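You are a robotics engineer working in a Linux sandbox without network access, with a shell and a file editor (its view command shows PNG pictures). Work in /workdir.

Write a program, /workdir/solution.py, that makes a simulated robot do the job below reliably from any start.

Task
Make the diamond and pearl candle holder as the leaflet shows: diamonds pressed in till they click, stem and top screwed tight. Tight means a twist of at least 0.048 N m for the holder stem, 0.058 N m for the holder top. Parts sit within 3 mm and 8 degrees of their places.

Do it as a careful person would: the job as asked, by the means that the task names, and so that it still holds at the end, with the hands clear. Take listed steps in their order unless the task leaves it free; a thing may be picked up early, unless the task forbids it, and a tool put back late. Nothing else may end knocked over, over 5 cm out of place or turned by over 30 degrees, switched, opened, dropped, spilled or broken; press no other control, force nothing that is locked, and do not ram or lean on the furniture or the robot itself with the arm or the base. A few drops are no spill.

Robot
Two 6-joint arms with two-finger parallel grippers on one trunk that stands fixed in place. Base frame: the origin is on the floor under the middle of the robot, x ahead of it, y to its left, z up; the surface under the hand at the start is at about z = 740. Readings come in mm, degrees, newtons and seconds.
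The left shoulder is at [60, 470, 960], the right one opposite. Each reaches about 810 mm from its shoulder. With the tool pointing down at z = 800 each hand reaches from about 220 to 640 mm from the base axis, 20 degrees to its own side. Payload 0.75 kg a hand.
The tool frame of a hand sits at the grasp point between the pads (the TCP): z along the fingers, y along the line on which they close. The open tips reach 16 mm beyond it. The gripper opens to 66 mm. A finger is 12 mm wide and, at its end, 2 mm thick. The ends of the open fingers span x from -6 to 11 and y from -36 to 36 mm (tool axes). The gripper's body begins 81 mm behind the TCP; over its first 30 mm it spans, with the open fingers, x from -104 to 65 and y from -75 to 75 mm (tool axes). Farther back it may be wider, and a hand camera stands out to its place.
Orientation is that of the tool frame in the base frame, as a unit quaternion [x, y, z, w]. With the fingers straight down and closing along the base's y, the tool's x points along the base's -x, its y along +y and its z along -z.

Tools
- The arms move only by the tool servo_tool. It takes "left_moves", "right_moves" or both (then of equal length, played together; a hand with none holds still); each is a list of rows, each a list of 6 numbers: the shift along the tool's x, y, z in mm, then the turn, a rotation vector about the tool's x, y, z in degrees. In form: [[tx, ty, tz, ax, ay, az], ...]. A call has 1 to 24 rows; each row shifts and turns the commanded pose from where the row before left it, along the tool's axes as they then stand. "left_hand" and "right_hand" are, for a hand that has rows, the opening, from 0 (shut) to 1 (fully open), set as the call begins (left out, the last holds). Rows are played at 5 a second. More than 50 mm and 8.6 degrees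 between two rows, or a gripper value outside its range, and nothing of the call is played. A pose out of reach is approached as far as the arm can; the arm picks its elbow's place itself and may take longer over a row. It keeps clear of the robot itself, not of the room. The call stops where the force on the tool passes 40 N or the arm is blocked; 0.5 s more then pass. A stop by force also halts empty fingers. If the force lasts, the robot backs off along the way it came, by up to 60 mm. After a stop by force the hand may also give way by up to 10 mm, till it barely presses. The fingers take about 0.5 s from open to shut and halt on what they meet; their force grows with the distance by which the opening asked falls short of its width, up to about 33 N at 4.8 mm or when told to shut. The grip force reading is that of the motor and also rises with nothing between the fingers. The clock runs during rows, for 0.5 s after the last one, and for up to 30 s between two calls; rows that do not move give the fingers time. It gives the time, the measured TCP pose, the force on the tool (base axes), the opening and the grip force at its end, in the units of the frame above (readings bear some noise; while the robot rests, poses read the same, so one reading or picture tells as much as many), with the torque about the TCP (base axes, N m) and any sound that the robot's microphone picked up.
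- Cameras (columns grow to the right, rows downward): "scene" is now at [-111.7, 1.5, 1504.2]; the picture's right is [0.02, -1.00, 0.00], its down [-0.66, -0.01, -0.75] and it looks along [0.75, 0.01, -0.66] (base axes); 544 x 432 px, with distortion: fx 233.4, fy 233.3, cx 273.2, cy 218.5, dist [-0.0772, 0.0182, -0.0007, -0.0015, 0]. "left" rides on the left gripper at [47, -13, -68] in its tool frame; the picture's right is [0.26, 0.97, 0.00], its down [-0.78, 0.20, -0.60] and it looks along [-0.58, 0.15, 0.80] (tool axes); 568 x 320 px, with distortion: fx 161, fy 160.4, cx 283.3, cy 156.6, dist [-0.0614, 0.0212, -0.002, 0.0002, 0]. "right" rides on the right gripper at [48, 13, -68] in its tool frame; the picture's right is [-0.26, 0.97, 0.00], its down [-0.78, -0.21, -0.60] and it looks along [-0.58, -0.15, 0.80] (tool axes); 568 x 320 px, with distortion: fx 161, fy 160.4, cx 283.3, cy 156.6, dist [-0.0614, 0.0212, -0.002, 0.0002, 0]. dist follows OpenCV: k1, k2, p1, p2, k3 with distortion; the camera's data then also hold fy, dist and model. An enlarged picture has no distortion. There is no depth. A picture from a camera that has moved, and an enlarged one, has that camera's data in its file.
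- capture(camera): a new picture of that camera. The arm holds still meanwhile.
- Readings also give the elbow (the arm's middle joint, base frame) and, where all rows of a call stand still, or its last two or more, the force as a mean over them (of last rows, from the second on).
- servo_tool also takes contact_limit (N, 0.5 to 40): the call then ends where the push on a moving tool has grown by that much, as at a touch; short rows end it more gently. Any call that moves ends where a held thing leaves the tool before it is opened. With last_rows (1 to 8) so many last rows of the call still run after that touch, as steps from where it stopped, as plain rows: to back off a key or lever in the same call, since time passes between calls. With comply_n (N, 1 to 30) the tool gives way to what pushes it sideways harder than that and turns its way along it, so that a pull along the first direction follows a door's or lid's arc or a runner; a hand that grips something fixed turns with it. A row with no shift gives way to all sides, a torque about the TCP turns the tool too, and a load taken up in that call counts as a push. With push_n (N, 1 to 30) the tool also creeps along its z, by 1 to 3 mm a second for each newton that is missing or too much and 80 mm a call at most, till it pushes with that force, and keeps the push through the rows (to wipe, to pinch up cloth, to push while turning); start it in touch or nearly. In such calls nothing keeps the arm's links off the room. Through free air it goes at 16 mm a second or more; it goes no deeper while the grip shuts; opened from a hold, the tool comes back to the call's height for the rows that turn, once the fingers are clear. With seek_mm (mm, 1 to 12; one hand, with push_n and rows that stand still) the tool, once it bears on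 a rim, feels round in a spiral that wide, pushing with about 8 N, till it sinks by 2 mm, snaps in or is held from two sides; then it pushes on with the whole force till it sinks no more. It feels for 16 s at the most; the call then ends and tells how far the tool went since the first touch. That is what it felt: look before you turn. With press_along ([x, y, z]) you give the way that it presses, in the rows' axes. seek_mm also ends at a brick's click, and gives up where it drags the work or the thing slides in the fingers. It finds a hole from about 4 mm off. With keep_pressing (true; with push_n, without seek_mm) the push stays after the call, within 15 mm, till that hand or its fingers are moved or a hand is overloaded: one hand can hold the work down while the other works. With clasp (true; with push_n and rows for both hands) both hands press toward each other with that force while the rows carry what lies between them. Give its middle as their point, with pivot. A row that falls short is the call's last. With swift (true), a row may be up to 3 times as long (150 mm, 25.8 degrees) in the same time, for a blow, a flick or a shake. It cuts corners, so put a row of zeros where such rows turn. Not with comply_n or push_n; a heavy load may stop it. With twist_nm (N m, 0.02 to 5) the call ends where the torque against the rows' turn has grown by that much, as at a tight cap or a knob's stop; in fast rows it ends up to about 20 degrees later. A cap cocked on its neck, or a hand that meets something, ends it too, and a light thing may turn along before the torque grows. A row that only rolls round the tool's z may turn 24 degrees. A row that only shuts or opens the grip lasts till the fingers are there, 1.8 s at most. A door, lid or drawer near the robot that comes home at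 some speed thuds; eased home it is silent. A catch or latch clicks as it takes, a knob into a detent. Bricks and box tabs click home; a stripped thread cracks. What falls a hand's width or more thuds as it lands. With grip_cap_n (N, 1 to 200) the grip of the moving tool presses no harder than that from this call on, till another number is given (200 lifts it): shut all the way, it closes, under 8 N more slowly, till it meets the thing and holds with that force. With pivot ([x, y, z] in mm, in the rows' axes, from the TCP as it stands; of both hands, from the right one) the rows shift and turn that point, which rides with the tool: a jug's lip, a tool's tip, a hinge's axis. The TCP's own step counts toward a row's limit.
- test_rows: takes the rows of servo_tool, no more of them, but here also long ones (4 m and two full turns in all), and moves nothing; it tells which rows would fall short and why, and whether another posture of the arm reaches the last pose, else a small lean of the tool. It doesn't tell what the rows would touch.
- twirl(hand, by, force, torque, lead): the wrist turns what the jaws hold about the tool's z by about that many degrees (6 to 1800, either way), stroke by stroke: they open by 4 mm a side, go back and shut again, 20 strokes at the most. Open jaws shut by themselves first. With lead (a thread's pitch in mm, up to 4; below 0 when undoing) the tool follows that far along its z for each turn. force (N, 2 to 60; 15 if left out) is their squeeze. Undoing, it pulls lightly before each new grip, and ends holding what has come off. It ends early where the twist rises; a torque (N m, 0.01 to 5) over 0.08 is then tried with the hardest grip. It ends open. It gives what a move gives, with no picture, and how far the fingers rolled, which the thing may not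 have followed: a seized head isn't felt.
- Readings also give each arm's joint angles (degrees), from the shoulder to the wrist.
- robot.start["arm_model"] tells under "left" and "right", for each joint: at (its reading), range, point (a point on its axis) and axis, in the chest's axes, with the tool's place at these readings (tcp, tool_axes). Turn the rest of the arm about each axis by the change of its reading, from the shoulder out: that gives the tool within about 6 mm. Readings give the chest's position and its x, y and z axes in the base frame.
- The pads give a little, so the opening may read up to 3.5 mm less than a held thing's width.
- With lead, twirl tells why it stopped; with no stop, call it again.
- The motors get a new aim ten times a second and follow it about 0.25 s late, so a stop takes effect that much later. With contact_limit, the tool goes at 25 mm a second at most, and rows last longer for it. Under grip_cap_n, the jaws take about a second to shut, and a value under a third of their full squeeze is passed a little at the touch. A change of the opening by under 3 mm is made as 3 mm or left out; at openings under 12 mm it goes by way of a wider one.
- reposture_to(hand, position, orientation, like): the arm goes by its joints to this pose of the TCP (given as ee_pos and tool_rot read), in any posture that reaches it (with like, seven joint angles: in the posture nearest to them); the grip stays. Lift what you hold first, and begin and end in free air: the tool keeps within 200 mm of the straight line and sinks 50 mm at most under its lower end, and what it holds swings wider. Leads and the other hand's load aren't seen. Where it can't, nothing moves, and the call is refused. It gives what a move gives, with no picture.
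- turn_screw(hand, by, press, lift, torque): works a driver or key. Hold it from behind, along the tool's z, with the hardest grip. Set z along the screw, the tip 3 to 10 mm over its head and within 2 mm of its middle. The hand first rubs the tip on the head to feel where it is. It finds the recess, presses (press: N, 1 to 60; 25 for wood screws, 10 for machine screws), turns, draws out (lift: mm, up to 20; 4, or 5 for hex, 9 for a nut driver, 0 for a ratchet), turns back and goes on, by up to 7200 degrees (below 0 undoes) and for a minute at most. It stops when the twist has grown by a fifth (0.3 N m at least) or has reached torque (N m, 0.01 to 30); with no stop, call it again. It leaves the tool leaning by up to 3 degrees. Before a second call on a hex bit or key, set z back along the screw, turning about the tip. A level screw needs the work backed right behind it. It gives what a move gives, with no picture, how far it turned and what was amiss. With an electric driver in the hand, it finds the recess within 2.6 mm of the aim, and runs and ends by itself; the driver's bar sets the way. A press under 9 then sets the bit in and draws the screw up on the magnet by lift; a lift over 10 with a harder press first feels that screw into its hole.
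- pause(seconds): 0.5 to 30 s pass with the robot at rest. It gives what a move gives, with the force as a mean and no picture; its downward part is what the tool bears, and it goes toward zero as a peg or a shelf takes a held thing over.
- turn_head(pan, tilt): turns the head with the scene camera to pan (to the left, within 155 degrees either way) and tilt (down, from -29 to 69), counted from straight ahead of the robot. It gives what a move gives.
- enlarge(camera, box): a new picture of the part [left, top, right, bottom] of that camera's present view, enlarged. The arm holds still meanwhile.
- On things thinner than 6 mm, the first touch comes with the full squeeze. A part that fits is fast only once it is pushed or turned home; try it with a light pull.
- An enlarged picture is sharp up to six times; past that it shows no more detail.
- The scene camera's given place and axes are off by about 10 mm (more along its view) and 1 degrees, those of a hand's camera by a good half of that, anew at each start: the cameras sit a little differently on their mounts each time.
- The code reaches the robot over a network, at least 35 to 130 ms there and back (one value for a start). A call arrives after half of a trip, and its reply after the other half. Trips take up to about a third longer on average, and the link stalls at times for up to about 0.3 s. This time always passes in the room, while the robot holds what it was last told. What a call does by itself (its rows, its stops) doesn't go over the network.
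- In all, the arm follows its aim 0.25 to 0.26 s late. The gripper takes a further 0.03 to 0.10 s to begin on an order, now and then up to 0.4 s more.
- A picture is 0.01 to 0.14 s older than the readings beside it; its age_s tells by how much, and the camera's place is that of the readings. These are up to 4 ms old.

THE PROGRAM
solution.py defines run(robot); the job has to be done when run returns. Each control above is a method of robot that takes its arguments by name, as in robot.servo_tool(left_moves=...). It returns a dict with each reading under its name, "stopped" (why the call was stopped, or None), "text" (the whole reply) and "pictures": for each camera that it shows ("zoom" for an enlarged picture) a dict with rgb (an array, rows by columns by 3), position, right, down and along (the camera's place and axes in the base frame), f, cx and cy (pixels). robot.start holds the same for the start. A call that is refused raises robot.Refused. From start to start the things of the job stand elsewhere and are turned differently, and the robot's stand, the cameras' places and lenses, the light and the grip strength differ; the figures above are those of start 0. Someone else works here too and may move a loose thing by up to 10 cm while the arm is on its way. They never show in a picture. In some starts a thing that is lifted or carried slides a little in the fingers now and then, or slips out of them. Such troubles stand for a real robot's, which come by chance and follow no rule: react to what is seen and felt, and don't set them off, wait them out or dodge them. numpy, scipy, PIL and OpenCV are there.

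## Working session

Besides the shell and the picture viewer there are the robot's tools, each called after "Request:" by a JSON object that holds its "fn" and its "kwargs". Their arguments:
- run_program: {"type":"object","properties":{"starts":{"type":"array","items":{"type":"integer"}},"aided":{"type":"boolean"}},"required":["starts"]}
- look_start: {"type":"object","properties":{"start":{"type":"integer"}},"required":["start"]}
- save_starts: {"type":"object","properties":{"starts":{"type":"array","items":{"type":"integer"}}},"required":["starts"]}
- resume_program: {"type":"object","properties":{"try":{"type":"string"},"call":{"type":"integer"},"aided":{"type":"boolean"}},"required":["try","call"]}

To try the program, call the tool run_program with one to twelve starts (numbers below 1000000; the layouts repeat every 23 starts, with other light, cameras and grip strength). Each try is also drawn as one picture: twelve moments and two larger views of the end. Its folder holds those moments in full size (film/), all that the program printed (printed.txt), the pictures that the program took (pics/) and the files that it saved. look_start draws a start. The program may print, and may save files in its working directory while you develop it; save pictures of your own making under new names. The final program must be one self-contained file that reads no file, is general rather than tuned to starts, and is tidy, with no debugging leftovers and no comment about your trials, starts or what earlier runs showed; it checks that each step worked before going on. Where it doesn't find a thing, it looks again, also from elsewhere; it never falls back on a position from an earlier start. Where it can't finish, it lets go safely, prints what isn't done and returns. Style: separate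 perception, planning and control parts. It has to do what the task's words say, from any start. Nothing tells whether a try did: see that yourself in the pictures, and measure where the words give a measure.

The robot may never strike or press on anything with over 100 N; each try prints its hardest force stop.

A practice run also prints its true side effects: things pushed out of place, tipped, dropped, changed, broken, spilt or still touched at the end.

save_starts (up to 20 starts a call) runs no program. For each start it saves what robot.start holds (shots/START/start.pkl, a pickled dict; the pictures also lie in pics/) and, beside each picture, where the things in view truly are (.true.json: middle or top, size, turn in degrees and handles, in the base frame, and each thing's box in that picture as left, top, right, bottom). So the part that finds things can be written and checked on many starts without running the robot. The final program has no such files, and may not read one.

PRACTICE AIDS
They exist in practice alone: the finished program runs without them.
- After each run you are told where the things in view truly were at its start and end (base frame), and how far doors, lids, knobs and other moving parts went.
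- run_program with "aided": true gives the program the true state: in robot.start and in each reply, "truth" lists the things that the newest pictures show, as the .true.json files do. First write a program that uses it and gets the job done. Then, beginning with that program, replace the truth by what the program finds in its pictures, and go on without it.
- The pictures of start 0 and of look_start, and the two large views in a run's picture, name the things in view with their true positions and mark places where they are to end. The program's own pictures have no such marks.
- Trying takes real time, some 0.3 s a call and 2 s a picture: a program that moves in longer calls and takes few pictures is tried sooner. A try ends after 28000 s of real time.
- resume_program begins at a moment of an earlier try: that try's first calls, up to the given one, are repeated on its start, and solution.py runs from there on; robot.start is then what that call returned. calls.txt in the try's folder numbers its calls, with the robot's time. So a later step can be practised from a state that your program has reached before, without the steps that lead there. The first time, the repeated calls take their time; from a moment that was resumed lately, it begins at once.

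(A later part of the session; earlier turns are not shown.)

```bash
cd /workdir; ls; wc -l src/*; cat dev/build.sh; cat src/90_job.py
```

```text
__pycache__
dev
pics
runs
shots
solution.py
src
start0
    16 src/00_head.py
   224 src/10_geometry.py
    55 src/15_hand.py
   400 src/20_vision.py
   254 src/22_parts.py
   170 src/25_calibration.py
   182 src/30_survey.py
   142 src/35_closeups.py
   141 src/40_routes.py
   337 src/45_grasps.py
   204 src/50_arm.py
   204 src/60_rig.py
   301 src/70_handling.py
   144 src/90_job.py
  2774 total
#!/bin/bash
# dev build: dev/build.sh [RUN/stepNN.pkl]
cd /workdir; { cat src/*.py dev/devlib.py dev/devrun.py; echo "RESUME='$1'"; [ -n "$2" ] && cat $2; } > solution.py; python3 -m py_compile solution.py; python3 -m pyflakes solution.py 2>/dev/null | grep -v "redefinition\|imported but"
# ======================================================================================
# The job
# ======================================================================================

ATTEMPTS = 12
FAILURES = (Trouble, ArithmeticError, LookupError, ValueError, cv2.error)


class Job:
    """Works through the leaflet's steps, and starts a step afresh when something goes wrong in it."""

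    def __init__(self, robot):
        self.robot, self.rig = robot, Rig(robot)
        self.worker, self.scene = Worker(self.rig), self.rig.scene
        self.pending = None  # the seat of a part that has been put in but is not yet checked and fast
        self.wants = 0  # how often a part has been sought in vain in this step
        self.steps = [None] + [seat.kind for seat in SEATS]

    def run(self):
        while self.steps:
            trace_step(self)
            for attempt in range(ATTEMPTS):
                try:
                    self.rig.calibrate() if self.steps[0] is None else self.mount(self.steps[0])
                    break
                except (*FAILURES, self.robot.Refused) as trouble:
                    print("Trying again:", trouble)
                    trace_trouble(trouble)
                    self.clear_hands(keep=attempt % 2 == 0)
            else:
                print("Not done:", ", ".join(kind.name for kind in self.steps if kind))
                break
            self.steps, self.wants = self.steps[1:], 0
        self.clear_hands()

    def clear_hands(self, keep=False):
        """Gets both hands out of the way, and empty unless they are to keep what they hold."""
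        for arm in self.rig.arms:
            self.rig.link.known.clear()
            try:
                if not arm.holds():
                    arm.held = None
                elif not keep:
                    self.worker.set_down(arm)
                self.rig.park(arm)
            except (*FAILURES, self.robot.Refused) as trouble:
                print("While clearing the hands:", trouble)
                trace_trouble(trouble)

    def mount(self, kind):
        """One step of the leaflet."""
        self.rig.survey()
        if not workable(self.scene.foot.position, self.rig.arms[0].kinematics.shoulder):
            self.clear_hands()
            self.worker.tow()
        elif self.scene.displaced:
            self.worker.inspect_holder(min(self.rig.arms, key=Arm.holds), 20)
        if self.pending is None:
            self.pending = self.put_in(kind)
        seat, arm = self.pending, self.rig.use(self.arm_for(self.pending))
        if kind is not DIAMOND or "snap" not in self.rig.link.heard:
            self.check_place(arm, seat)
        if kind is DIAMOND and "snap" not in self.rig.link.heard:
            self.worker.press_home(arm, seat)
        if kind in THREADS:
            self.worker.screw(arm, seat)
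            self.scene.mounted[seat] = 0.0
            if self.worker.height_on_holder(arm, seat, 2.0) is None:
                self.scene.mounted[seat] = seat.proud
                raise Trouble(f"the {kind.name} is not fully screwed down")
        self.pending = None

    def check_place(self, arm, seat):
        """Makes sure that a part is on its seat."""
        mounted, loose_fit = self.scene.mounted, seat.kind in THREADS or seat.kind is DIAMOND
        height = self.worker.height_on_holder(arm, seat, 2.8 + seat.proud * loose_fit)
        if height is None:
            del mounted[seat]
            self.pending = None
            raise Trouble(f"the {seat.kind.name} is not in its place")
        if seat.kind in THREADS and abs(height - mounted[seat]) > 2.0:
            mounted[seat] = float(np.clip(height, 0, seat.proud))

    def arm_for(self, seat):
        """Of the arms that reach a seat well, the one that is nearer to it now."""
        place = self.scene.place(seat)
        return min(self.rig.arms, key=lambda arm: np.linalg.norm(arm.pose[:3, 3] - place)
                   + 30 * max(np.linalg.norm((place - arm.kinematics.shoulder)[:2]) - 570, 0))

    def take(self, part, planners=(plan_grasp, plan_any_grasp)):
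        """Picks up a part with the arm that does so best, and returns that arm; None if neither can."""
        for plan in planners:
            for arm in self.rig.arms_for(part.position):
                cost, grasp = plan(arm, part, self.scene)
                trace("grasp", plan.__name__, arm.side, round(cost, 1), grasp and np.r_[angle_between(grasp.tool[:3, 2], -Z), angle_between(grasp.held.axis, -Z), grasp.held.position, grasp.gap].round())
                if grasp is not None:
                    self.worker.pick(arm, part, grasp)
                    return arm
        return None

    def fetch(self, kind):
        """Picks up a loose part of some kind, wherever one can be had, and returns the arm that holds it."""
        scene, rig = self.scene, self.rig
        surveyed = sorted((part for part in scene.loose if part.kind is kind), key=lambda part: part.position[0])
        sources = [surveyed, rig.search.candidates(kind, 2), rig.search_holder(kind), rig.sweep(kind)]
        for source in sources[:4 if self.wants % 4 == 1 else 3]:
            awkward = []
            for part in source:
                if not self.worker.inspect(part):
                    scene.loose = [other for other in scene.loose if other is not part]
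                    scene.dismissed.append(part)
                elif part.kind is kind:
                    if arm := self.take(part, (plan_grasp,)):
                        return arm
                    awkward.append(part)
            for part in awkward:
                if arm := self.take(part):
                    return arm
        scene.dismissed, scene.misses, self.wants = [], [], self.wants + 1
        raise Trouble(f"no {kind.name} is to be had")

    def way_in(self, arm):
        """The seat and tool pose for the part in a hand; None if it has to be taken differently first."""
        seats = self.scene.free_seats(arm.held.kind)[:None if arm.held.kind is DIAMOND else 1]
        return plan_mount(arm, arm.held, seats, self.scene)[1] if mountable(arm.held) else None

    def put_in(self, kind):
        """Brings a part to its seat, turning it upright on the table first if need be, and returns the seat."""
        arm = next(filter(Arm.holds, self.rig.arms), None) or self.fetch(kind)
        for _ in range(5):
            way = self.way_in(arm)
            self.worker.examine(arm, arm.pose if way is None else way[1])
            if way := self.way_in(arm):
                self.worker.insert(arm, *way)
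                return way[0]
            part = self.worker.set_down(arm)
            arm = self.worker.inspect(part) and self.take(part)
            if not arm:
                break
        raise Trouble(f"the {kind.name} could not be turned upright")


def run(robot):
    Job(robot).run()
```

```bash
cd /workdir; cat src/70_handling.py
```

```text
# ======================================================================================
# Control: taking, putting down and mounting
# ======================================================================================


class Worker:
    """Handles the parts, and checks after each move that it did what it was meant to."""

    def __init__(self, rig):
        self.rig, self.link, self.scene = rig, rig.link, rig.scene
        self.probing = 0.0  # the direction in which to try next when a part bears on a rim

    def inspect(self, part):
        """Measures a roughly placed part from close by; tells whether it is there."""
        sure, support = SURE if part.kind is DIAMOND else 1.2 * SURE, 0.0
        for _ in range(2):
            views = self.rig.look_at(part.outline(20), self.scene.solids([part], 0))
            fit = measure_part(views, part, self.scene)
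            trace_fit("inspect " + part.kind.name, fit, part, views)
            if fit.support > max(support, SURE / 2):
                support, part.T = fit.support, fit.T
                part.kind = recognise(views, part)
            if not SURE / 2 < support < sure + 0.12:
                break
        return support > sure

    def inspect_holder(self, arm, slope, avoid=()):
        """Measures the holder from close by, at that angle from the vertical; returns the direction of view."""
        outline = np.vstack([part.outline() for part in self.scene.holder()])
        direction = self.rig.face(self.rig.use(arm), outline, slope, 80, avoid)
        self.measure_holder(arm, 180 if self.scene.displaced else 15)
        return direction

    def measure_holder(self, arm, turn=3.0):
        """Looks where the holder stands now, stepping aside if need be; it may have turned by so much."""
        scene, start, shifts, fits = self.scene, arm.pose, [], []
        while len(fits) < 2 and not any(fit.support > 1.05 * SURE for fit in fits):
            if (shift := plan_sighting(arm, start, scene, shifts)) is None:
                break
            shifts.append(shift)
            if shift.any():
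                check(arm.move(shifted(start, shift), 14), "looking at the holder")
            view = arm.zoom(np.vstack([part.outline(9) for part in scene.holder()]))
            held = [arm.held.moved(view.hand)] if arm.held else []
            fits.append(measure_holder(view, scene.foot.T, scene.fittings(), held, 15, turn))
            trace_fit("  holder" + (f" aside {shift}" if shift.any() else ""), fits[-1], scene.foot, [view])
            if shift.any():
                check(arm.move(start, 14), "looking at the holder")
        fit = max(fits, key=lambda fit: fit.support)
        if fit.support < 0.85 * SURE:
            raise Trouble("the holder is no longer where it was")
        scene.foot.T, scene.displaced = fit.T, False

    def examine(self, arm, T):
        """Looks how the part lies between the fingers, on the way to the tool pose T."""
        self.rig.go(self.rig.use(arm), plan_showing(arm, T, self.scene))
        held = arm.held
        view = arm.zoom(transform(arm.pose, held.outline(8)))
        fit = measure_held(view, held)
        trace_fit("  held", fit, held, [view], view.hand)
        if not arm.holds() or fit.support < 0.7 * SURE:
            raise Trouble(f"the {held.kind.name} is not seen between the fingers")
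        arm.held = upright_in_hand(Part(held.kind, fit.T))

    def reach(self, arm, T, doing, back=Z, tolerance=3.5):
        """Comes straight onto a pose; goes back if something is in the way."""
        start = arm.pose
        reply = arm.aim(T, FINGERTIPS, 2.0, unit(back), 3)
        miss = arm.miss(T, FINGERTIPS)
        trace("  reach", doing, miss, reply["stopped"])
        if reply["stopped"] or np.linalg.norm(miss) > tolerance:
            arm.move(start)
            raise Trouble(f"{doing}: {reply['stopped'] or 'something is in the way'}")

    def shut(self, arm, squeeze, least, most):
        """Closes the fingers and tells whether they hold something of about the expected width."""
        arm.set_gap(0, 5 if squeeze > 40 else 8, grip_cap_n=squeeze)
        trace("  shut", arm.gap)
        return least - 3.5 < arm.gap < most + 3.5

    def grip(self, arm, grasp, T):
        """Comes onto the tool pose T and shuts the fingers there."""
        kind = grasp.held.kind
        self.scene.misses.append(T)
        self.reach(arm, T, f"reaching for the {kind.name}", grasp.back)
        if not self.shut(arm, kind.squeeze, kind.width, max(kind.width, grasp.gap - 6)):
            arm.set_gap(grasp.gap, 3)
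            arm.move(shifted(arm.pose, grasp.back))
            raise Trouble(f"the fingers missed the {kind.name}")
        self.scene.misses.pop()

    def let_go(self, arm, kind, rise):
        arm.set_gap(release_gap(kind, arm.gap), 3)
        arm.held = None
        arm.rise(rise)

    def approach(self, arm, grasp):
        self.rig.go(self.rig.use(arm), posture(arm.kinematics, shifted(grasp.tool, grasp.back), BARELY), grasp.gap)

    def pick(self, arm, part, grasp):
        """Takes a part after a last look at it, and lifts it."""
        self.approach(arm, grasp)
        view = arm.zoom(part.outline(7))
        fit = confirm_part(view, part)
        trace_fit("  confirm", fit, part, [view])
        if fit.support < 0.7 * SURE:
            raise Trouble(f"the {part.kind.name} is no longer where it was")
        shift = fit.T[:3, 3] - part.position
        part.T = shifted(part.T, shift)
        self.grip(arm, grasp, shifted(grasp.tool, shift))
        arm.held = settled(upright_in_hand(part.moved(inverse(arm.pose))))
        self.scene.loose = [other for other in self.scene.loose if other is not part]
        lift = grasp.back
        if math.dist(part.position[:2], self.scene.foot.position[:2]) < 15:
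            lift = Z * (max(other.outline()[:, 2].max() for other in self.scene.holder()) - part.lowest() + HOVER)
        check(arm.move(shifted(arm.pose, lift), 6.0), f"lifting the {part.kind.name}")

    def tow(self):
        """Slides the foot, which is too heavy for the fingers to lift, to where both hands reach it."""
        foot, arms = self.scene.foot, self.rig.arms_for(self.scene.foot.position)
        self.inspect_holder(arms[0], 20)
        for arm in arms:
            places = plan_slide(arm, self.scene)
            cost, grasp = plan_tow(arm, places, self.scene)
            trace("tow", arm.side, cost, places[::6])
            if grasp is not None:
                break
        else:
            raise Trouble("there is no way to take hold of the foot")
        planned = foot.T
        self.approach(arm, grasp)
        self.measure_holder(arm)
        self.grip(arm, grasp, foot.T @ inverse(planned) @ grasp.tool)
        start = arm.pose
        reply = arm.follow(arm.solve(sliding_poses(arm, start, foot.position, places)))
        trace("  towed", reply["stopped"], arm.gap, reply[arm.side + "_force"])
        foot.T = flattened(arm.pose @ inverse(start) @ foot.T)
        arm.ease()
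        self.let_go(arm, grasp.held.kind, 35)
        check(reply, "sliding the foot")
        self.measure_holder(arm, 27)

    def set_down(self, arm):
        """Leaves the held part on the table, as near to upright as the hand can put it, and returns it."""
        kind, spots, solids = arm.held.kind, free_spots(arm, self.scene), self.scene.solids()
        T = plan_rest(arm, arm.held, spots, solids)[1]
        T = plan_release(arm, spots, solids) if T is None else T
        if T is None:
            raise Trouble(f"there is no way to put the {kind.name} down")
        self.rig.go(self.rig.use(arm), posture(arm.kinematics, shifted(T, Z * 35), BARELY))
        self.reach(arm, T, f"putting the {kind.name} down", tolerance=6.0)
        part = arm.held.moved(arm.pose)
        self.let_go(arm, kind, 35)
        self.scene.loose.append(part)
        return part

    def insert(self, arm, seat, T):
        """Lowers the held part onto its seat and lets it go there."""
        kind, travel = seat.kind, seat.entry - seat.proud
        self.rig.go(self.rig.use(arm), posture(arm.kinematics, shifted(T, Z * (travel + HOVER)), BARELY))
        self.measure_holder(arm)
        T = upright_over(T, arm.held, self.scene.place(seat) + Z * seat.proud)
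        self.link.heard = ""
        if kind in THREADS:  # it sinks in so little that the rim's height has to be felt first
            rim = self.enter(arm, shifted(T, 6.5 * unit(T[:3, 1] * [1, 1, 0])), travel)
            T = shifted(T, -Z * np.clip(rim, -3, 2))
            arm.rise(9)
        for aside in (0, 1.4, 1.6, 1.8, 2.0, 2.2, 2.4):
            self.probing += 137.5
            goal = shifted(T, heading(self.probing) * aside)
            if self.enter(arm, goal, travel) > min(0.55 * travel, 3.5):
                break
            arm.rise(9)
        else:
            arm.rise(HOVER)
            raise Trouble(f"the {kind.name} does not go into its place")
        if kind is DIAMOND:
            self.click(arm, arm.held.position)
        elif kind in THREADS:
            arm.press(5, arm.held.position, 3)
        else:
            arm.move(goal, 5.0)
        trace_truth("  down", arm, goal)
        arm.ease()
        self.scene.mounted[seat] = seat.proud if kind in THREADS else 0.0
        self.let_go(arm, kind, travel + HOVER)

    def enter(self, arm, T, travel):
        """Takes the held part the first millimetres of its way to T; tells how far it got past the rim."""
        held = arm.held
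        end = held.position - held.axis * held.kind.height(0)
        check(arm.aim(shifted(T, Z * (travel + 2.5)), end, 0.8), f"bringing the {held.kind.name} to its place")
        trace_truth("  over", arm, shifted(T, Z * (travel + 2.5)), end)
        reply = arm.move(shifted(T, Z * (travel - min(travel + 1, 6.5))), 4.6)
        trace_truth("  in", arm, shifted(T, Z * travel), end)
        if held.kind is DIAMOND and 1.0 < travel - arm.miss(T, end)[2] < 4.5:
            reply = arm.press(8, held.position, 3)
            trace_truth("  funnel", arm, shifted(T, Z * travel), end)
        return -math.inf if reply["stopped"] else travel - arm.miss(T, end)[2]

    def click(self, arm, point):
        """Leans on a diamond with a point of the tool, harder and harder, until it clicks."""
        start = arm.pose
        for more, rows in ((15, 5), (6, 3), (6, 3), (6, 3)):
            if "snap" in self.link.heard or arm.miss(start, point)[2] < -5:
                break
            reply = arm.press(more, point, rows, 3)
            trace("  press", more, reply[arm.side + "_force"], arm.miss(start, point), self.link.heard)
            if reply["stopped"]:
                break

    def press_home(self, arm, seat):
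        """Presses on a diamond that stands in its socket with the fingers' ends."""
        _, T = plan_press(arm, self.scene.place(seat) + Z * CROWN, self.scene.solids())
        if T is None:
            raise Trouble("a diamond is out of reach")
        self.rig.go(arm, posture(arm.kinematics, shifted(T, Z * 22), BARELY), STRADDLE)
        self.measure_holder(arm)
        T[:3, 3] = self.scene.place(seat) + Z * CROWN - T[:3, :3] @ FINGERTIPS
        self.reach(arm, T, "reaching for a diamond")
        self.click(arm, FINGERTIPS)
        arm.rise(25)
        if "snap" not in self.link.heard:
            raise Trouble("a diamond has not clicked")

    def height_on_holder(self, arm, seat, most):
        """Looks, if need be from several sides, for a part up to so far above its seat; its height or None."""
        directions = []
        for slope in (50, 35, 55):
            directions.append(self.inspect_holder(arm, slope, directions))
            parts = self.scene.holder()
            expected = parts.pop(1 + list(self.scene.mounted).index(seat))
            view = arm.zoom(expected.outline(8))
            fit = confirm_part(view, expected, parts, (0.6, 0.6, 3.0))
            trace_fit("  sits", fit, expected, [view])
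            height = fit.T[2, 3] - self.scene.place(seat)[2]
            if fit.support > 1.1 * SURE and fit.count > 60 and -2.5 < height < most:
                return height
        return None

    def screw(self, arm, seat):
        """Turns a part that stands on its thread, stroke by stroke, until it has run home, and tightens it."""
        kind, thread, scene, stops = seat.kind, THREADS[seat.kind], self.scene, 0
        clear = Z * (kind.height(180) - thread.running[2] + TIP + 12)

        def running_pose():
            return wound_back(arm, scene.place(seat) + Z * max(scene.mounted[seat], 0), thread.running)

        self.rig.go(arm, posture(arm.kinematics, shifted(running_pose(), clear), BARELY), thread.gap)
        try:
            for _ in range(9):
                proud = scene.mounted[seat]
                if stops > 1 or stops and proud < 0.5 or kind is STEM and proud < -0.3:
                    if self.tighten(arm, seat):
                        return
                    stops, scene.mounted[seat] = 0, max(proud, 0.5)
                else:
                    self.measure_holder(arm)
                    self.grip_thread(arm, kind, running_pose(), kind.width)
                    stopped = self.twist(arm, seat, thread.running, STROKE, 7.5, SEATED) == math.inf
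                    stops = stops + 1 if stopped else 0
                arm.set_gap(thread.gap, 3)
                check(arm.rise(running_pose()[2, 3] + 14 - arm.pose[2, 3]), f"leaving the {kind.name}")
                self.rig.swing(arm, posture(arm.kinematics, shifted(running_pose(), Z * 14), BARELY))
            raise Trouble(f"the {kind.name} does not get tight")
        finally:
            arm.set_gap(thread.gap, 3)
            arm.rise(max(shifted(running_pose(), clear)[2, 3] - arm.pose[2, 3], 10))

    def tighten(self, arm, seat):
        """Turns on a part that has run home until the wrist feels a firm twist; tells whether it is tight."""
        kind, thread, scene = seat.kind, THREADS[seat.kind], self.scene
        if kind is STEM:
            check(arm.move(shifted(between_diamonds(arm, scene, seat), Z * 24)), "reaching for the stem's collar")
        self.measure_holder(arm)
        T = between_diamonds(arm, scene, seat) if kind is STEM else wound_back(arm, scene.place(seat), thread.running)
        self.grip_thread(arm, kind, T, thread.width)
        if self.twist(arm, seat, thread.tightening, 90, 2.5, thread.snug) < TIGHT:
            return False
        felt = 0.0
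        for _ in range(5):
            felt = max(felt, self.twist(arm, seat, thread.tightening, 7, 2.5, 2 * FIRM))
            if felt >= FIRM:
                break
        return felt >= TIGHT

    def grip_thread(self, arm, kind, T, width):
        self.reach(arm, T, f"reaching for the {kind.name}", tolerance=4.0)
        if not self.shut(arm, THREADS[kind].squeeze, width, width):
            raise Trouble(f"the fingers missed the {kind.name}")

    def twist(self, arm, seat, grip, angle, step, limit):
        """One stroke with a gripped part. Returns the twist felt at its end, infinite if the limit has ended it."""
        arm.press(THREADS[seat.kind].push, grip, 2, 1)
        reply, stroke = arm.turn_about(grip, angle, step, twist_nm=limit)
        self.scene.mounted[seat] -= PITCH * stroke / 360
        trace_turn(f"  stroke {stroke:.0f} {self.scene.mounted[seat]:.2f}", arm, reply)
        arm.ease()
        self.scene.foot.T[:2, 3] = transform(arm.pose, grip)[:2]
        return math.inf if "torque" in (reply["stopped"] or "") else reply[arm.side + "_wrist_torque"][2]
```

```bash
cd /workdir; cat src/50_arm.py src/60_rig.py
```

```text
# ======================================================================================
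# Control: the arms and cameras
# ======================================================================================

STILL = [0.0] * 6


class Link:
    """Makes the robot move, and keeps what its replies have told."""

    def __init__(self, robot):
        self.robot, self.reply, self.heard = robot, robot.start, ""
        self.known = set()  # the sides whose commanded pose is known; any stop changes that of both

    def call(self, control, **arguments):
        self.reply = getattr(self.robot, control)(**arguments)
        self.heard += str(self.reply.get("heard", ""))
        if self.reply["stopped"]:
            self.known.clear()
        return self.reply


class Arm:
    """One arm, commanded in true poses: it makes up for its joints' offsets, sag and friction."""

    # How far a joint trails its command, in degrees: with its weight (per N m) and against its travel.
    SAG = np.array([0.0, 0.136, 0.11, 0.6, 0.6, 0.0])
    DRAG = np.array([0.15, 0.17, 0.33, 0.16, 0.18, 0.2])
    DRAG_PER_LOAD = np.array([0.0, 0.077, 0.0, 0.0, 0.0, 0.0])
    GIVE = np.array([0.4, 0.2, 0.17, 0.9, 0.9, 0.0])  # degrees for each N m of a push
    SLACK = np.array([0.06, 0.06, 0.1, 0.15, 0.15, 0.4])  # errors that are not worth a move

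    def __init__(self, link, side, calibration):
        self.link, self.side, self.calibration = link, side, calibration
        self.sign = 1 if side == "left" else -1
        self.kinematics = calibration.kinematics[side]
        self.lens = link.robot.start["pictures"][side]
        self.held = self.command = self.order = None

    @property
    def read_joints(self):
        return np.array(self.link.reply[self.side + "_joint angles"])[Kinematics.JOINTS]

    @property
    def gap(self):
        return self.link.reply[self.side + "_finger_gap"]

    @property
    def pose(self):
        return self.calibration.true_pose(self.side, read_pose(self.link.reply, self.side), self.read_joints)

    @property
    def joints(self):
        rough = self.read_joints + self.calibration.joint_errors(self.side, self.read_joints)
        fine = self.kinematics.solve(self.pose, rough)
        return fine if fine is not None and np.abs(fine - rough).max() < 0.5 else rough

    def lead(self, q, way):
        """How far the command has to lie beyond q for the joints to come to rest there, travelling that way."""
        loads = self.kinematics.loads(q)
        return way * (self.DRAG + self.DRAG_PER_LOAD * np.abs(loads)) - self.SAG * loads

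    def rows_for(self, order):
        """Rows that command some true joint angles."""
        self.order = order
        return self.rows_to(self.kinematics.forward(order - self.calibration.joint_errors(self.side, order)))

    def rows_to(self, target):
        """Rows that take the commanded pose to `target`, rounded as the robot rounds them."""
        step = difference(target, self.command)
        rows = []
        for left in range(math.ceil(max(np.linalg.norm(step[3:]) / 48, np.linalg.norm(step[:3]) / 8.2, 1)), 0, -1):
            move = inverse(self.command) @ blend(self.command, target, 1 / left)
            row = np.round(np.r_[move[:3, 3], rotation_vector(move[:3, :3])], 1)
            self.command = self.command @ pose(rotation(row[3:]), row[:3])
            rows.append(row.tolist())
        return rows

    def play(self, rows, gap=None, **options):
        """Plays rows, in as many calls as it takes, until one is stopped."""
        if gap is not None:
            options[self.side + "_hand"] = float(np.clip(gap / OPENING, 0, 1))
        for i in range(0, len(rows), 24):
            if self.link.call("servo_tool", **{self.side + "_moves": rows[i:i + 24]}, **options)["stopped"]:
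                break
        return self.link.reply

    def follow(self, path, gap=None, **options):
        """Goes through joint angles, one row each, and comes to rest."""
        self.synchronise()
        start = self.joints
        path = np.array([start] + list(path))
        moving = np.abs(path - start).max(0) > self.SLACK
        before, rows, way = self.order, [], np.sign(path[-1] - start)
        for last, q in zip(path, path[1:]):
            way = np.where(np.abs(q - last) > 0.08, np.sign(q - last), way)
            rows += self.rows_for(np.where(moving, q + self.lead(q, way), before))
        return self.play(rows + [STILL], gap, **options)

    def solve(self, poses):
        """Joint angles for some poses in a row, as far as they are in reach."""
        path = [self.joints]
        for T in poses:
            if (q := self.kinematics.solve(T, path[-1])) is None:
                break
            path.append(q)
        return path[1:]

    def move(self, target, step=7.0):
        """Goes straight to a pose, by up to `step` mm a row."""
        start = self.pose
        way = difference(target, start)
        count = math.ceil(max(np.linalg.norm(way[3:]) / step, np.linalg.norm(way[:3]) / min(step, 6), 1))
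        return self.follow(self.solve(blend(start, target, k / count) for k in range(1, count + 1)))

    def rise(self, height):
        return self.move(shifted(self.pose, Z * height))

    def miss(self, target, point):
        """How far a point that rides with the tool is from where it would be at some pose."""
        return transform(self.pose, point) - transform(target, point)

    def aim(self, target, point, tolerance, back=Z, tries=4):
        """Comes onto a pose from `back`, and again while a point of the tool lands too far to one side."""
        for attempt in range(tries):
            if attempt or np.linalg.norm(self.miss(target, point)) > 13:
                reply = self.move(shifted(target, back * 8))
                if reply["stopped"]:
                    break
            reply = self.move(target, 4.6)
            if reply["stopped"] or np.linalg.norm(np.cross(self.miss(target, point), back)) < tolerance:
                break
        return reply

    def turn_about(self, point, angle, step, **options):
        """Rolls the tool about a line along its z axis, keeping up its push. Returns the reply and the turn made."""
        start, q, rows = self.pose @ pose(position=point), self.joints, []
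        ahead = self.order - q
        for part in np.linspace(0, angle, math.ceil(abs(angle) / step) + 1)[1:]:
            q = self.kinematics.solve(start @ pose(rotation(Z * part)) @ pose(position=-point), q)
            rows += self.rows_for(q + ahead)
        before = self.read_joints[5]
        return self.play(rows, **options), abs(self.read_joints[5] - before)

    def press(self, force, point=(0, 0, 0), rows=6, rest=2, **options):
        """Leans straight down with a point of the tool, harder by about that many newtons."""
        self.synchronise()
        before = self.order
        extra = self.GIVE * self.kinematics.torques(self.joints, -Z * force, transform(self.pose, point))
        ramp = [row for k in range(1, rows + 1) for row in self.rows_for(before + extra * k / rows)]
        return self.play(ramp + [STILL] * rest, **options)

    def ease(self):
        """Stops leaning on anything."""
        if self.side in self.link.known:
            self.play(self.rows_for(self.joints + self.lead(self.joints, np.zeros(6))))
        self.synchronise()

    def synchronise(self):
        """Commands the pose at which the arm stands, if it is not known what has been commanded."""
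        if self.side not in self.link.known:
            q = self.joints
            self.order = q + self.lead(q, np.zeros(6))
            self.command = self.kinematics.forward(self.order - self.calibration.joint_errors(self.side, q))
            self.link.known.add(self.side)
            self.link.call("reposture_to", hand=self.side, position=self.command[:3, 3].tolist(),
                           orientation=Rotation.from_matrix(self.command[:3, :3]).as_quat().tolist())

    def set_gap(self, gap, rows=4, **options):
        return self.play([STILL] * rows, gap, **options)

    def holds(self):
        return self.held is not None and self.gap > 0.6 * self.held.kind.width

    def spheres(self, gap):
        """Spheres that stand for the hand at some opening, and for what it holds."""
        hand = hand_spheres(self.side, round(gap))
        return hand if self.held is None else np.vstack([hand, self.held.spheres()])

    def view(self, picture):
        tool = np.array(self.link.reply[self.side + "_ee_pos"])
        return self.calibration.place(View(picture, self.side, tool, self.read_joints, self.gap))

    def outlook(self, T):
        """The whole view, without its picture, that the camera has at some tool pose."""
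        whole = View(self.lens, self.side, gap=self.gap)
        whole.T, whole.hand = T @ self.calibration.mount(self.side), T
        return whole

    def zoom(self, points):
        """An enlarged picture that holds some points."""
        reply = self.link.robot.enlarge(camera=self.side, box=zoom_box(self.outlook(self.pose), points))
        return self.view(reply["pictures"]["zoom"])


def zoom_box(view, points):
    """The box of a whole picture, of the same proportions, to enlarge so as to see some points."""
    pixels = view.project(points)
    low, high, size = pixels.min(0), pixels.max(0), np.array([view.width, view.height], float)
    extent = size * np.clip(((high - low) / size).max(), 1 / 6.5, 0.6)
    corner = np.clip((low + high - extent) / 2, 0, size - extent)
    return [int(round(c)) for c in (*corner, *(corner + extent))]


# ======================================================================================
# Control: getting about and looking
# ======================================================================================


class Trouble(Exception):
    """A step did not go as planned and may be tried afresh."""


def check(reply, doing):
    if reply["stopped"]:
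        raise Trouble(f"{doing}: {reply['stopped']}")


class Rig:
    """Both arms and all cameras, with what is known about them and about the table."""

    def __init__(self, robot):
        self.robot, self.link, self.calibration = robot, Link(robot), Calibration(robot.start)
        self.arms = [Arm(self.link, side, self.calibration) for side in SIDES]
        self.scene, self.search = Scene({}, BOUNDS), None

    def arms_for(self, point):
        return sorted(self.arms, key=lambda arm: np.linalg.norm(point - arm.kinematics.shoulder))

    def go(self, arm, q, gap=None, solids=None):
        """Takes an arm to a posture, keeping the hand and what it holds away from things."""
        if q is None:
            raise Trouble(f"a pose is out of the {arm.side} arm's reach")
        narrows = gap is not None and gap < arm.gap
        spheres = arm.spheres(gap if narrows else arm.gap)
        route = plan_route(arm.kinematics, arm.joints, q, spheres, solids or self.scene.solids())
        check(arm.follow(route, gap if narrows else None), f"moving the {arm.side} arm")
        if gap is not None and abs(gap - arm.gap) > 2:
            arm.set_gap(gap, 2)

    def swing(self, arm, q):
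        """Takes an arm to a posture the direct way."""
        if q is None:
            raise Trouble(f"a pose is out of the {arm.side} arm's reach")
        check(arm.follow(joint_path(arm.kinematics, [arm.joints, q])), f"turning the {arm.side} wrist")

    def park(self, arm, solids=None):
        q = posture(arm.kinematics, pose(DOWNWARD, (290, 470 * arm.sign, 990)))
        if effort(q, arm.joints) > 8:
            self.go(arm, q, None if arm.held else OPENING, solids)

    def use(self, arm):
        """Gets the other arm out of this one's way."""
        for other in self.arms:
            if other is not arm:
                self.park(other)
        return arm

    def overview(self):
        """A picture of the whole table."""
        for arm in self.arms:
            self.park(arm)
        whole = self.calibration.place(View(self.robot.capture(camera="scene")["pictures"]["scene"], "scene"))
        replies = [self.robot.enlarge(camera="scene", box=zoom_box(whole, tile)) for tile in TILES]
        return overhead(whole, [self.calibration.place(View(r["pictures"]["zoom"], "scene")) for r in replies])

    def survey(self):
        """Finds the stands, the foot and the loose parts anew."""
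        scene, view = self.scene, self.overview()
        trace_view(view)
        if leaflet := find_leaflet(view):
            scene.walls = [*BOUNDS, leaflet]
        for stand, fit in find_stands(view).items():
            place = view.on_plane(view.project(fit.T[:3, 3]), TABLE)
            if np.linalg.norm(place - scene.stands[stand][:3, 3]) > 6:
                trace("STAND MOVED", stand.name, place - scene.stands[stand][:3, 3])
                scene.stands[stand] = flattened(pose(fit.T[:3, :3], place))
        search = self.search = Search(view, scene)
        known = scene.foot and measure_holder(view, scene.foot.T, scene.fittings(), turn=9)
        found = search.best(FOOT)[1]
        found = found and measure_holder(view, found.T, scene.fittings(), turn=180 if scene.mounted else 30)
        trace("holder", *[fit and (round(fit.support, 2), fit.T[:3, 3]) for fit in (known, found)])
        if found and (not known or found.support > known.support + 0.08):
            scene.foot, scene.displaced = Part(FOOT, flattened(found.T)), True
        elif known:
            scene.foot.T = flattened(known.T)
        else:
            raise Trouble("the foot is not in sight")
        scene.loose = search.loose_parts([arm.held.kind for arm in self.arms if arm.held])
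        scene.pegs = search.pegs()

    def face(self, arm, points, slope, distance=110.0, avoid=(), screens=()):
        """Aims the hand's camera at some points, at that angle from the vertical, and returns the direction."""
        way = plan_view(arm, points, slope, distance, avoid, screens, self.scene.solids())
        if way is None:
            raise Trouble(f"the {arm.side} hand cannot get a close view")
        self.go(arm, way[0], None if arm.held else OPENING)
        return way[1]

    def look_at(self, points, screens=()):
        """Two close views of some points, from above and from the side."""
        arm, views, directions = self.use(self.arms_for(points.mean(0))[0]), [], []
        for slope in (10, 40):
            directions.append(self.face(arm, points, slope, 100, directions, screens))
            views.append(arm.zoom(points))
        return views

    def search_holder(self, kind):
        """Looks for a part that has come to lie on the holder, where the head's camera cannot tell it."""
        scene = self.scene
        places = [scene.place(seat) + Z * min(seat.entry, 15) for seat in scene.free_seats(kind)[:1]]
        places += list(transform(scene.foot.T, circle(RING, 27, 6)))
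        views = self.look_at(np.vstack([Part(kind, pose(position=place)).outline(12) for place in places]))
        fit = max((measure_part(views, Part(kind, pose(position=place)), scene) for place in places),
                  key=lambda fit: fit.merit)
        part = Part(kind, fit.T)
        trace_fit("onholder " + kind.name, fit, part, views)
        if fit.support > 1.15 * SURE and not scene.ruled_out(part):
            yield part

    def sweep(self, kind):
        """Looks over the whole table with the hands' cameras and yields whatever may be a part of some kind."""
        scene, spots = self.scene, box(range(270, 760, 120), range(-540, 541, 120), (TABLE + 10,))
        for spot in sorted(spots, key=lambda spot: math.dist(spot, scene.foot.position) + 90 * (spot[1] < 0)):
            arm, tile = self.use(self.arms_for(spot)[0]), spot + circle(85, 0, 12)
            if way := plan_view(arm, tile, 0, 170, (), [s for part in scene.holder() for s in part.solids()], scene.solids()):
                self.go(arm, way[0], OPENING)
                search = Search(arm.zoom(tile), scene)
                trace_view(search.view)
                for part in scene.holder() + [part for part in scene.loose if part.kind is not kind]:
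                    search.account_for(part)
                yield from search.candidates(kind, 1, 1.5 * LEAST_SHARE)

    def calibrate(self):
        """Finds the errors of all cameras and joints from pictures of the fingers and the two stands."""
        self.link.call("turn_head", pan=0, tilt=48)
        self.calibration.sightings.clear()
        view, scene = self.overview(), self.scene
        if leaflet := find_leaflet(view):
            scene.walls = [*BOUNDS, replace(leaflet, padding=25.0)]
        fits = find_stands(view)
        if len(fits) < len(STANDS):
            raise Trouble("a stand is not in sight")
        seen = {stand: inverse(view.T) @ fit.T for stand, fit in fits.items()}
        for stand, fit in fits.items():
            self.calibration.add_landmark(stand, fit.T)
        for stand in fits:
            self.calibration.add(view, stand, fit_shape([view], stand.shape, view.T @ seen[stand], LOOSE, (2, 1.5)))
        stem = rod(85, 0, 100).moved(self.calibration.landmark(DIAMOND_STAND))
        solids = scene.walls + [Solid(pose(position=(620, 0, TABLE)), (340, 700, 68)), stem]
        for arm in self.arms:
            self.sight_fingers(arm, view, solids)
            nearest = min(STANDS, key=lambda stand: np.linalg.norm(fits[stand].T[:3, 3] - arm.kinematics.shoulder))
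            self.sight_stand(arm, nearest, solids)
            self.park(arm, solids)
        scene.stands = {stand: self.calibration.landmark(stand) for stand in STANDS}
        trace("residuals", [round(float(np.linalg.norm(self.calibration.residual(s))), 1) for s in self.calibration.sightings])

    def sight_fingers(self, arm, table, solids):
        """Looks at the hand's own fingertips where bare table lies behind them."""
        tips, eye = box((-8, 3, 14), (-50, -40, -28, 28, 40, 50), (-10, 5, 22)), self.calibration.mount(arm.side)[:3, 3]
        light = cv2.erode(np.minimum(table.gray / np.median(table.gray), 1), disc(12))

        def darkness(T):
            camera, rays = transform(T, eye), (tips - eye) @ T[:3, :3].T
            return -sample(light, table.project(camera + rays * (TABLE - camera[2]) / rays[:, 2:])[None]).mean()

        poses = [pose(rotation(Z * yaw) @ DOWNWARD, (x, y * arm.sign, 862))
                 for x in (300, 350, 400) for y in range(150, 500, 60) for yaw in range(0, 360, 30)]
        fits = []
        for T in sorted(poses, key=darkness):
            q = posture(arm.kinematics, T)
            if q is None or clearance(hand_spheres(arm.side, OPENING), T, solids) < 20:
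                continue
            self.go(arm, q, OPENING, solids)
            view = arm.zoom(transform(arm.pose, box((0,), (-52, 52), (-15, 30))))
            shape = Fingertips(view.gap)
            fit = locate(view, shape, view.hand, self.calibration.doubt(view, None, self.calibration.covariance), 0.5, in_plain_sight)
            fit = fit_shape([view], shape, fit.T, LOOSE, (0.6, 0.5), in_plain_sight)
            trace("fingers", arm.side, round(fit.support, 2), fit.count, difference(fit.T, view.hand))
            fits.append((fit.support * (np.linalg.norm(difference(fit.T, view.hand)[:3]) < 4.5), fit, view))
            if fits[-1][0] > 0.95 or len(fits) == 5:
                break
        support, fit, view = max(fits, key=lambda entry: entry[0], default=(0, None, None))
        if support < 0.8:
            raise Trouble(f"the {arm.side} hand's fingers were not made out")
        self.calibration.add(view, None, fit)

    def sight_stand(self, arm, stand, solids, wanted=8):
        """Looks at a stand from postures that differ as much as they can, until enough of the looks agree."""
        calibration, tried, unseen = self.calibration, [], self.calibration.covariance
        options = [q for distance in (280, 200) for q, direction in viewpoints(
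            arm, calibration.landmark(stand)[:3, 3], distance, solids, lambda q, _: effort(q, arm.read_joints),
            22.0, SIGHT_LINES[:1]) if direction[2] < -0.6]
        while options and calibration.agreeing(arm.side) < wanted and len(tried) < 2 * wanted:
            tried.append(max(options, key=lambda q: min((effort(q, other) for other in tried), default=0)))
            self.go(arm, tried[-1], OPENING, solids)
            T = calibration.landmark(stand)
            view = arm.zoom(transform(T, stand.shape.solids[0] * (1.2 if len(tried) > 1 else 1.6)))
            fit = locate(view, stand.shape, T, calibration.doubt(view, stand, (unseen + calibration.covariance) / 2), 1.5)
            fit = fit_shape([view], stand.shape, fit.T, LOOSE, (2, 1.5))
            trace("stand", arm.side, round(fit.support, 2), fit.count, difference(fit.T, T))
            if fit.support > 0.55 and fit.count > 70:
                calibration.add(view, stand, fit)
            if len(tried) >= wanted:
                calibration.review()
        if calibration.agreeing(arm.side) < wanted / 2:
            raise Trouble(f"the {arm.side} hand's camera did not make out the {stand.name}")
```

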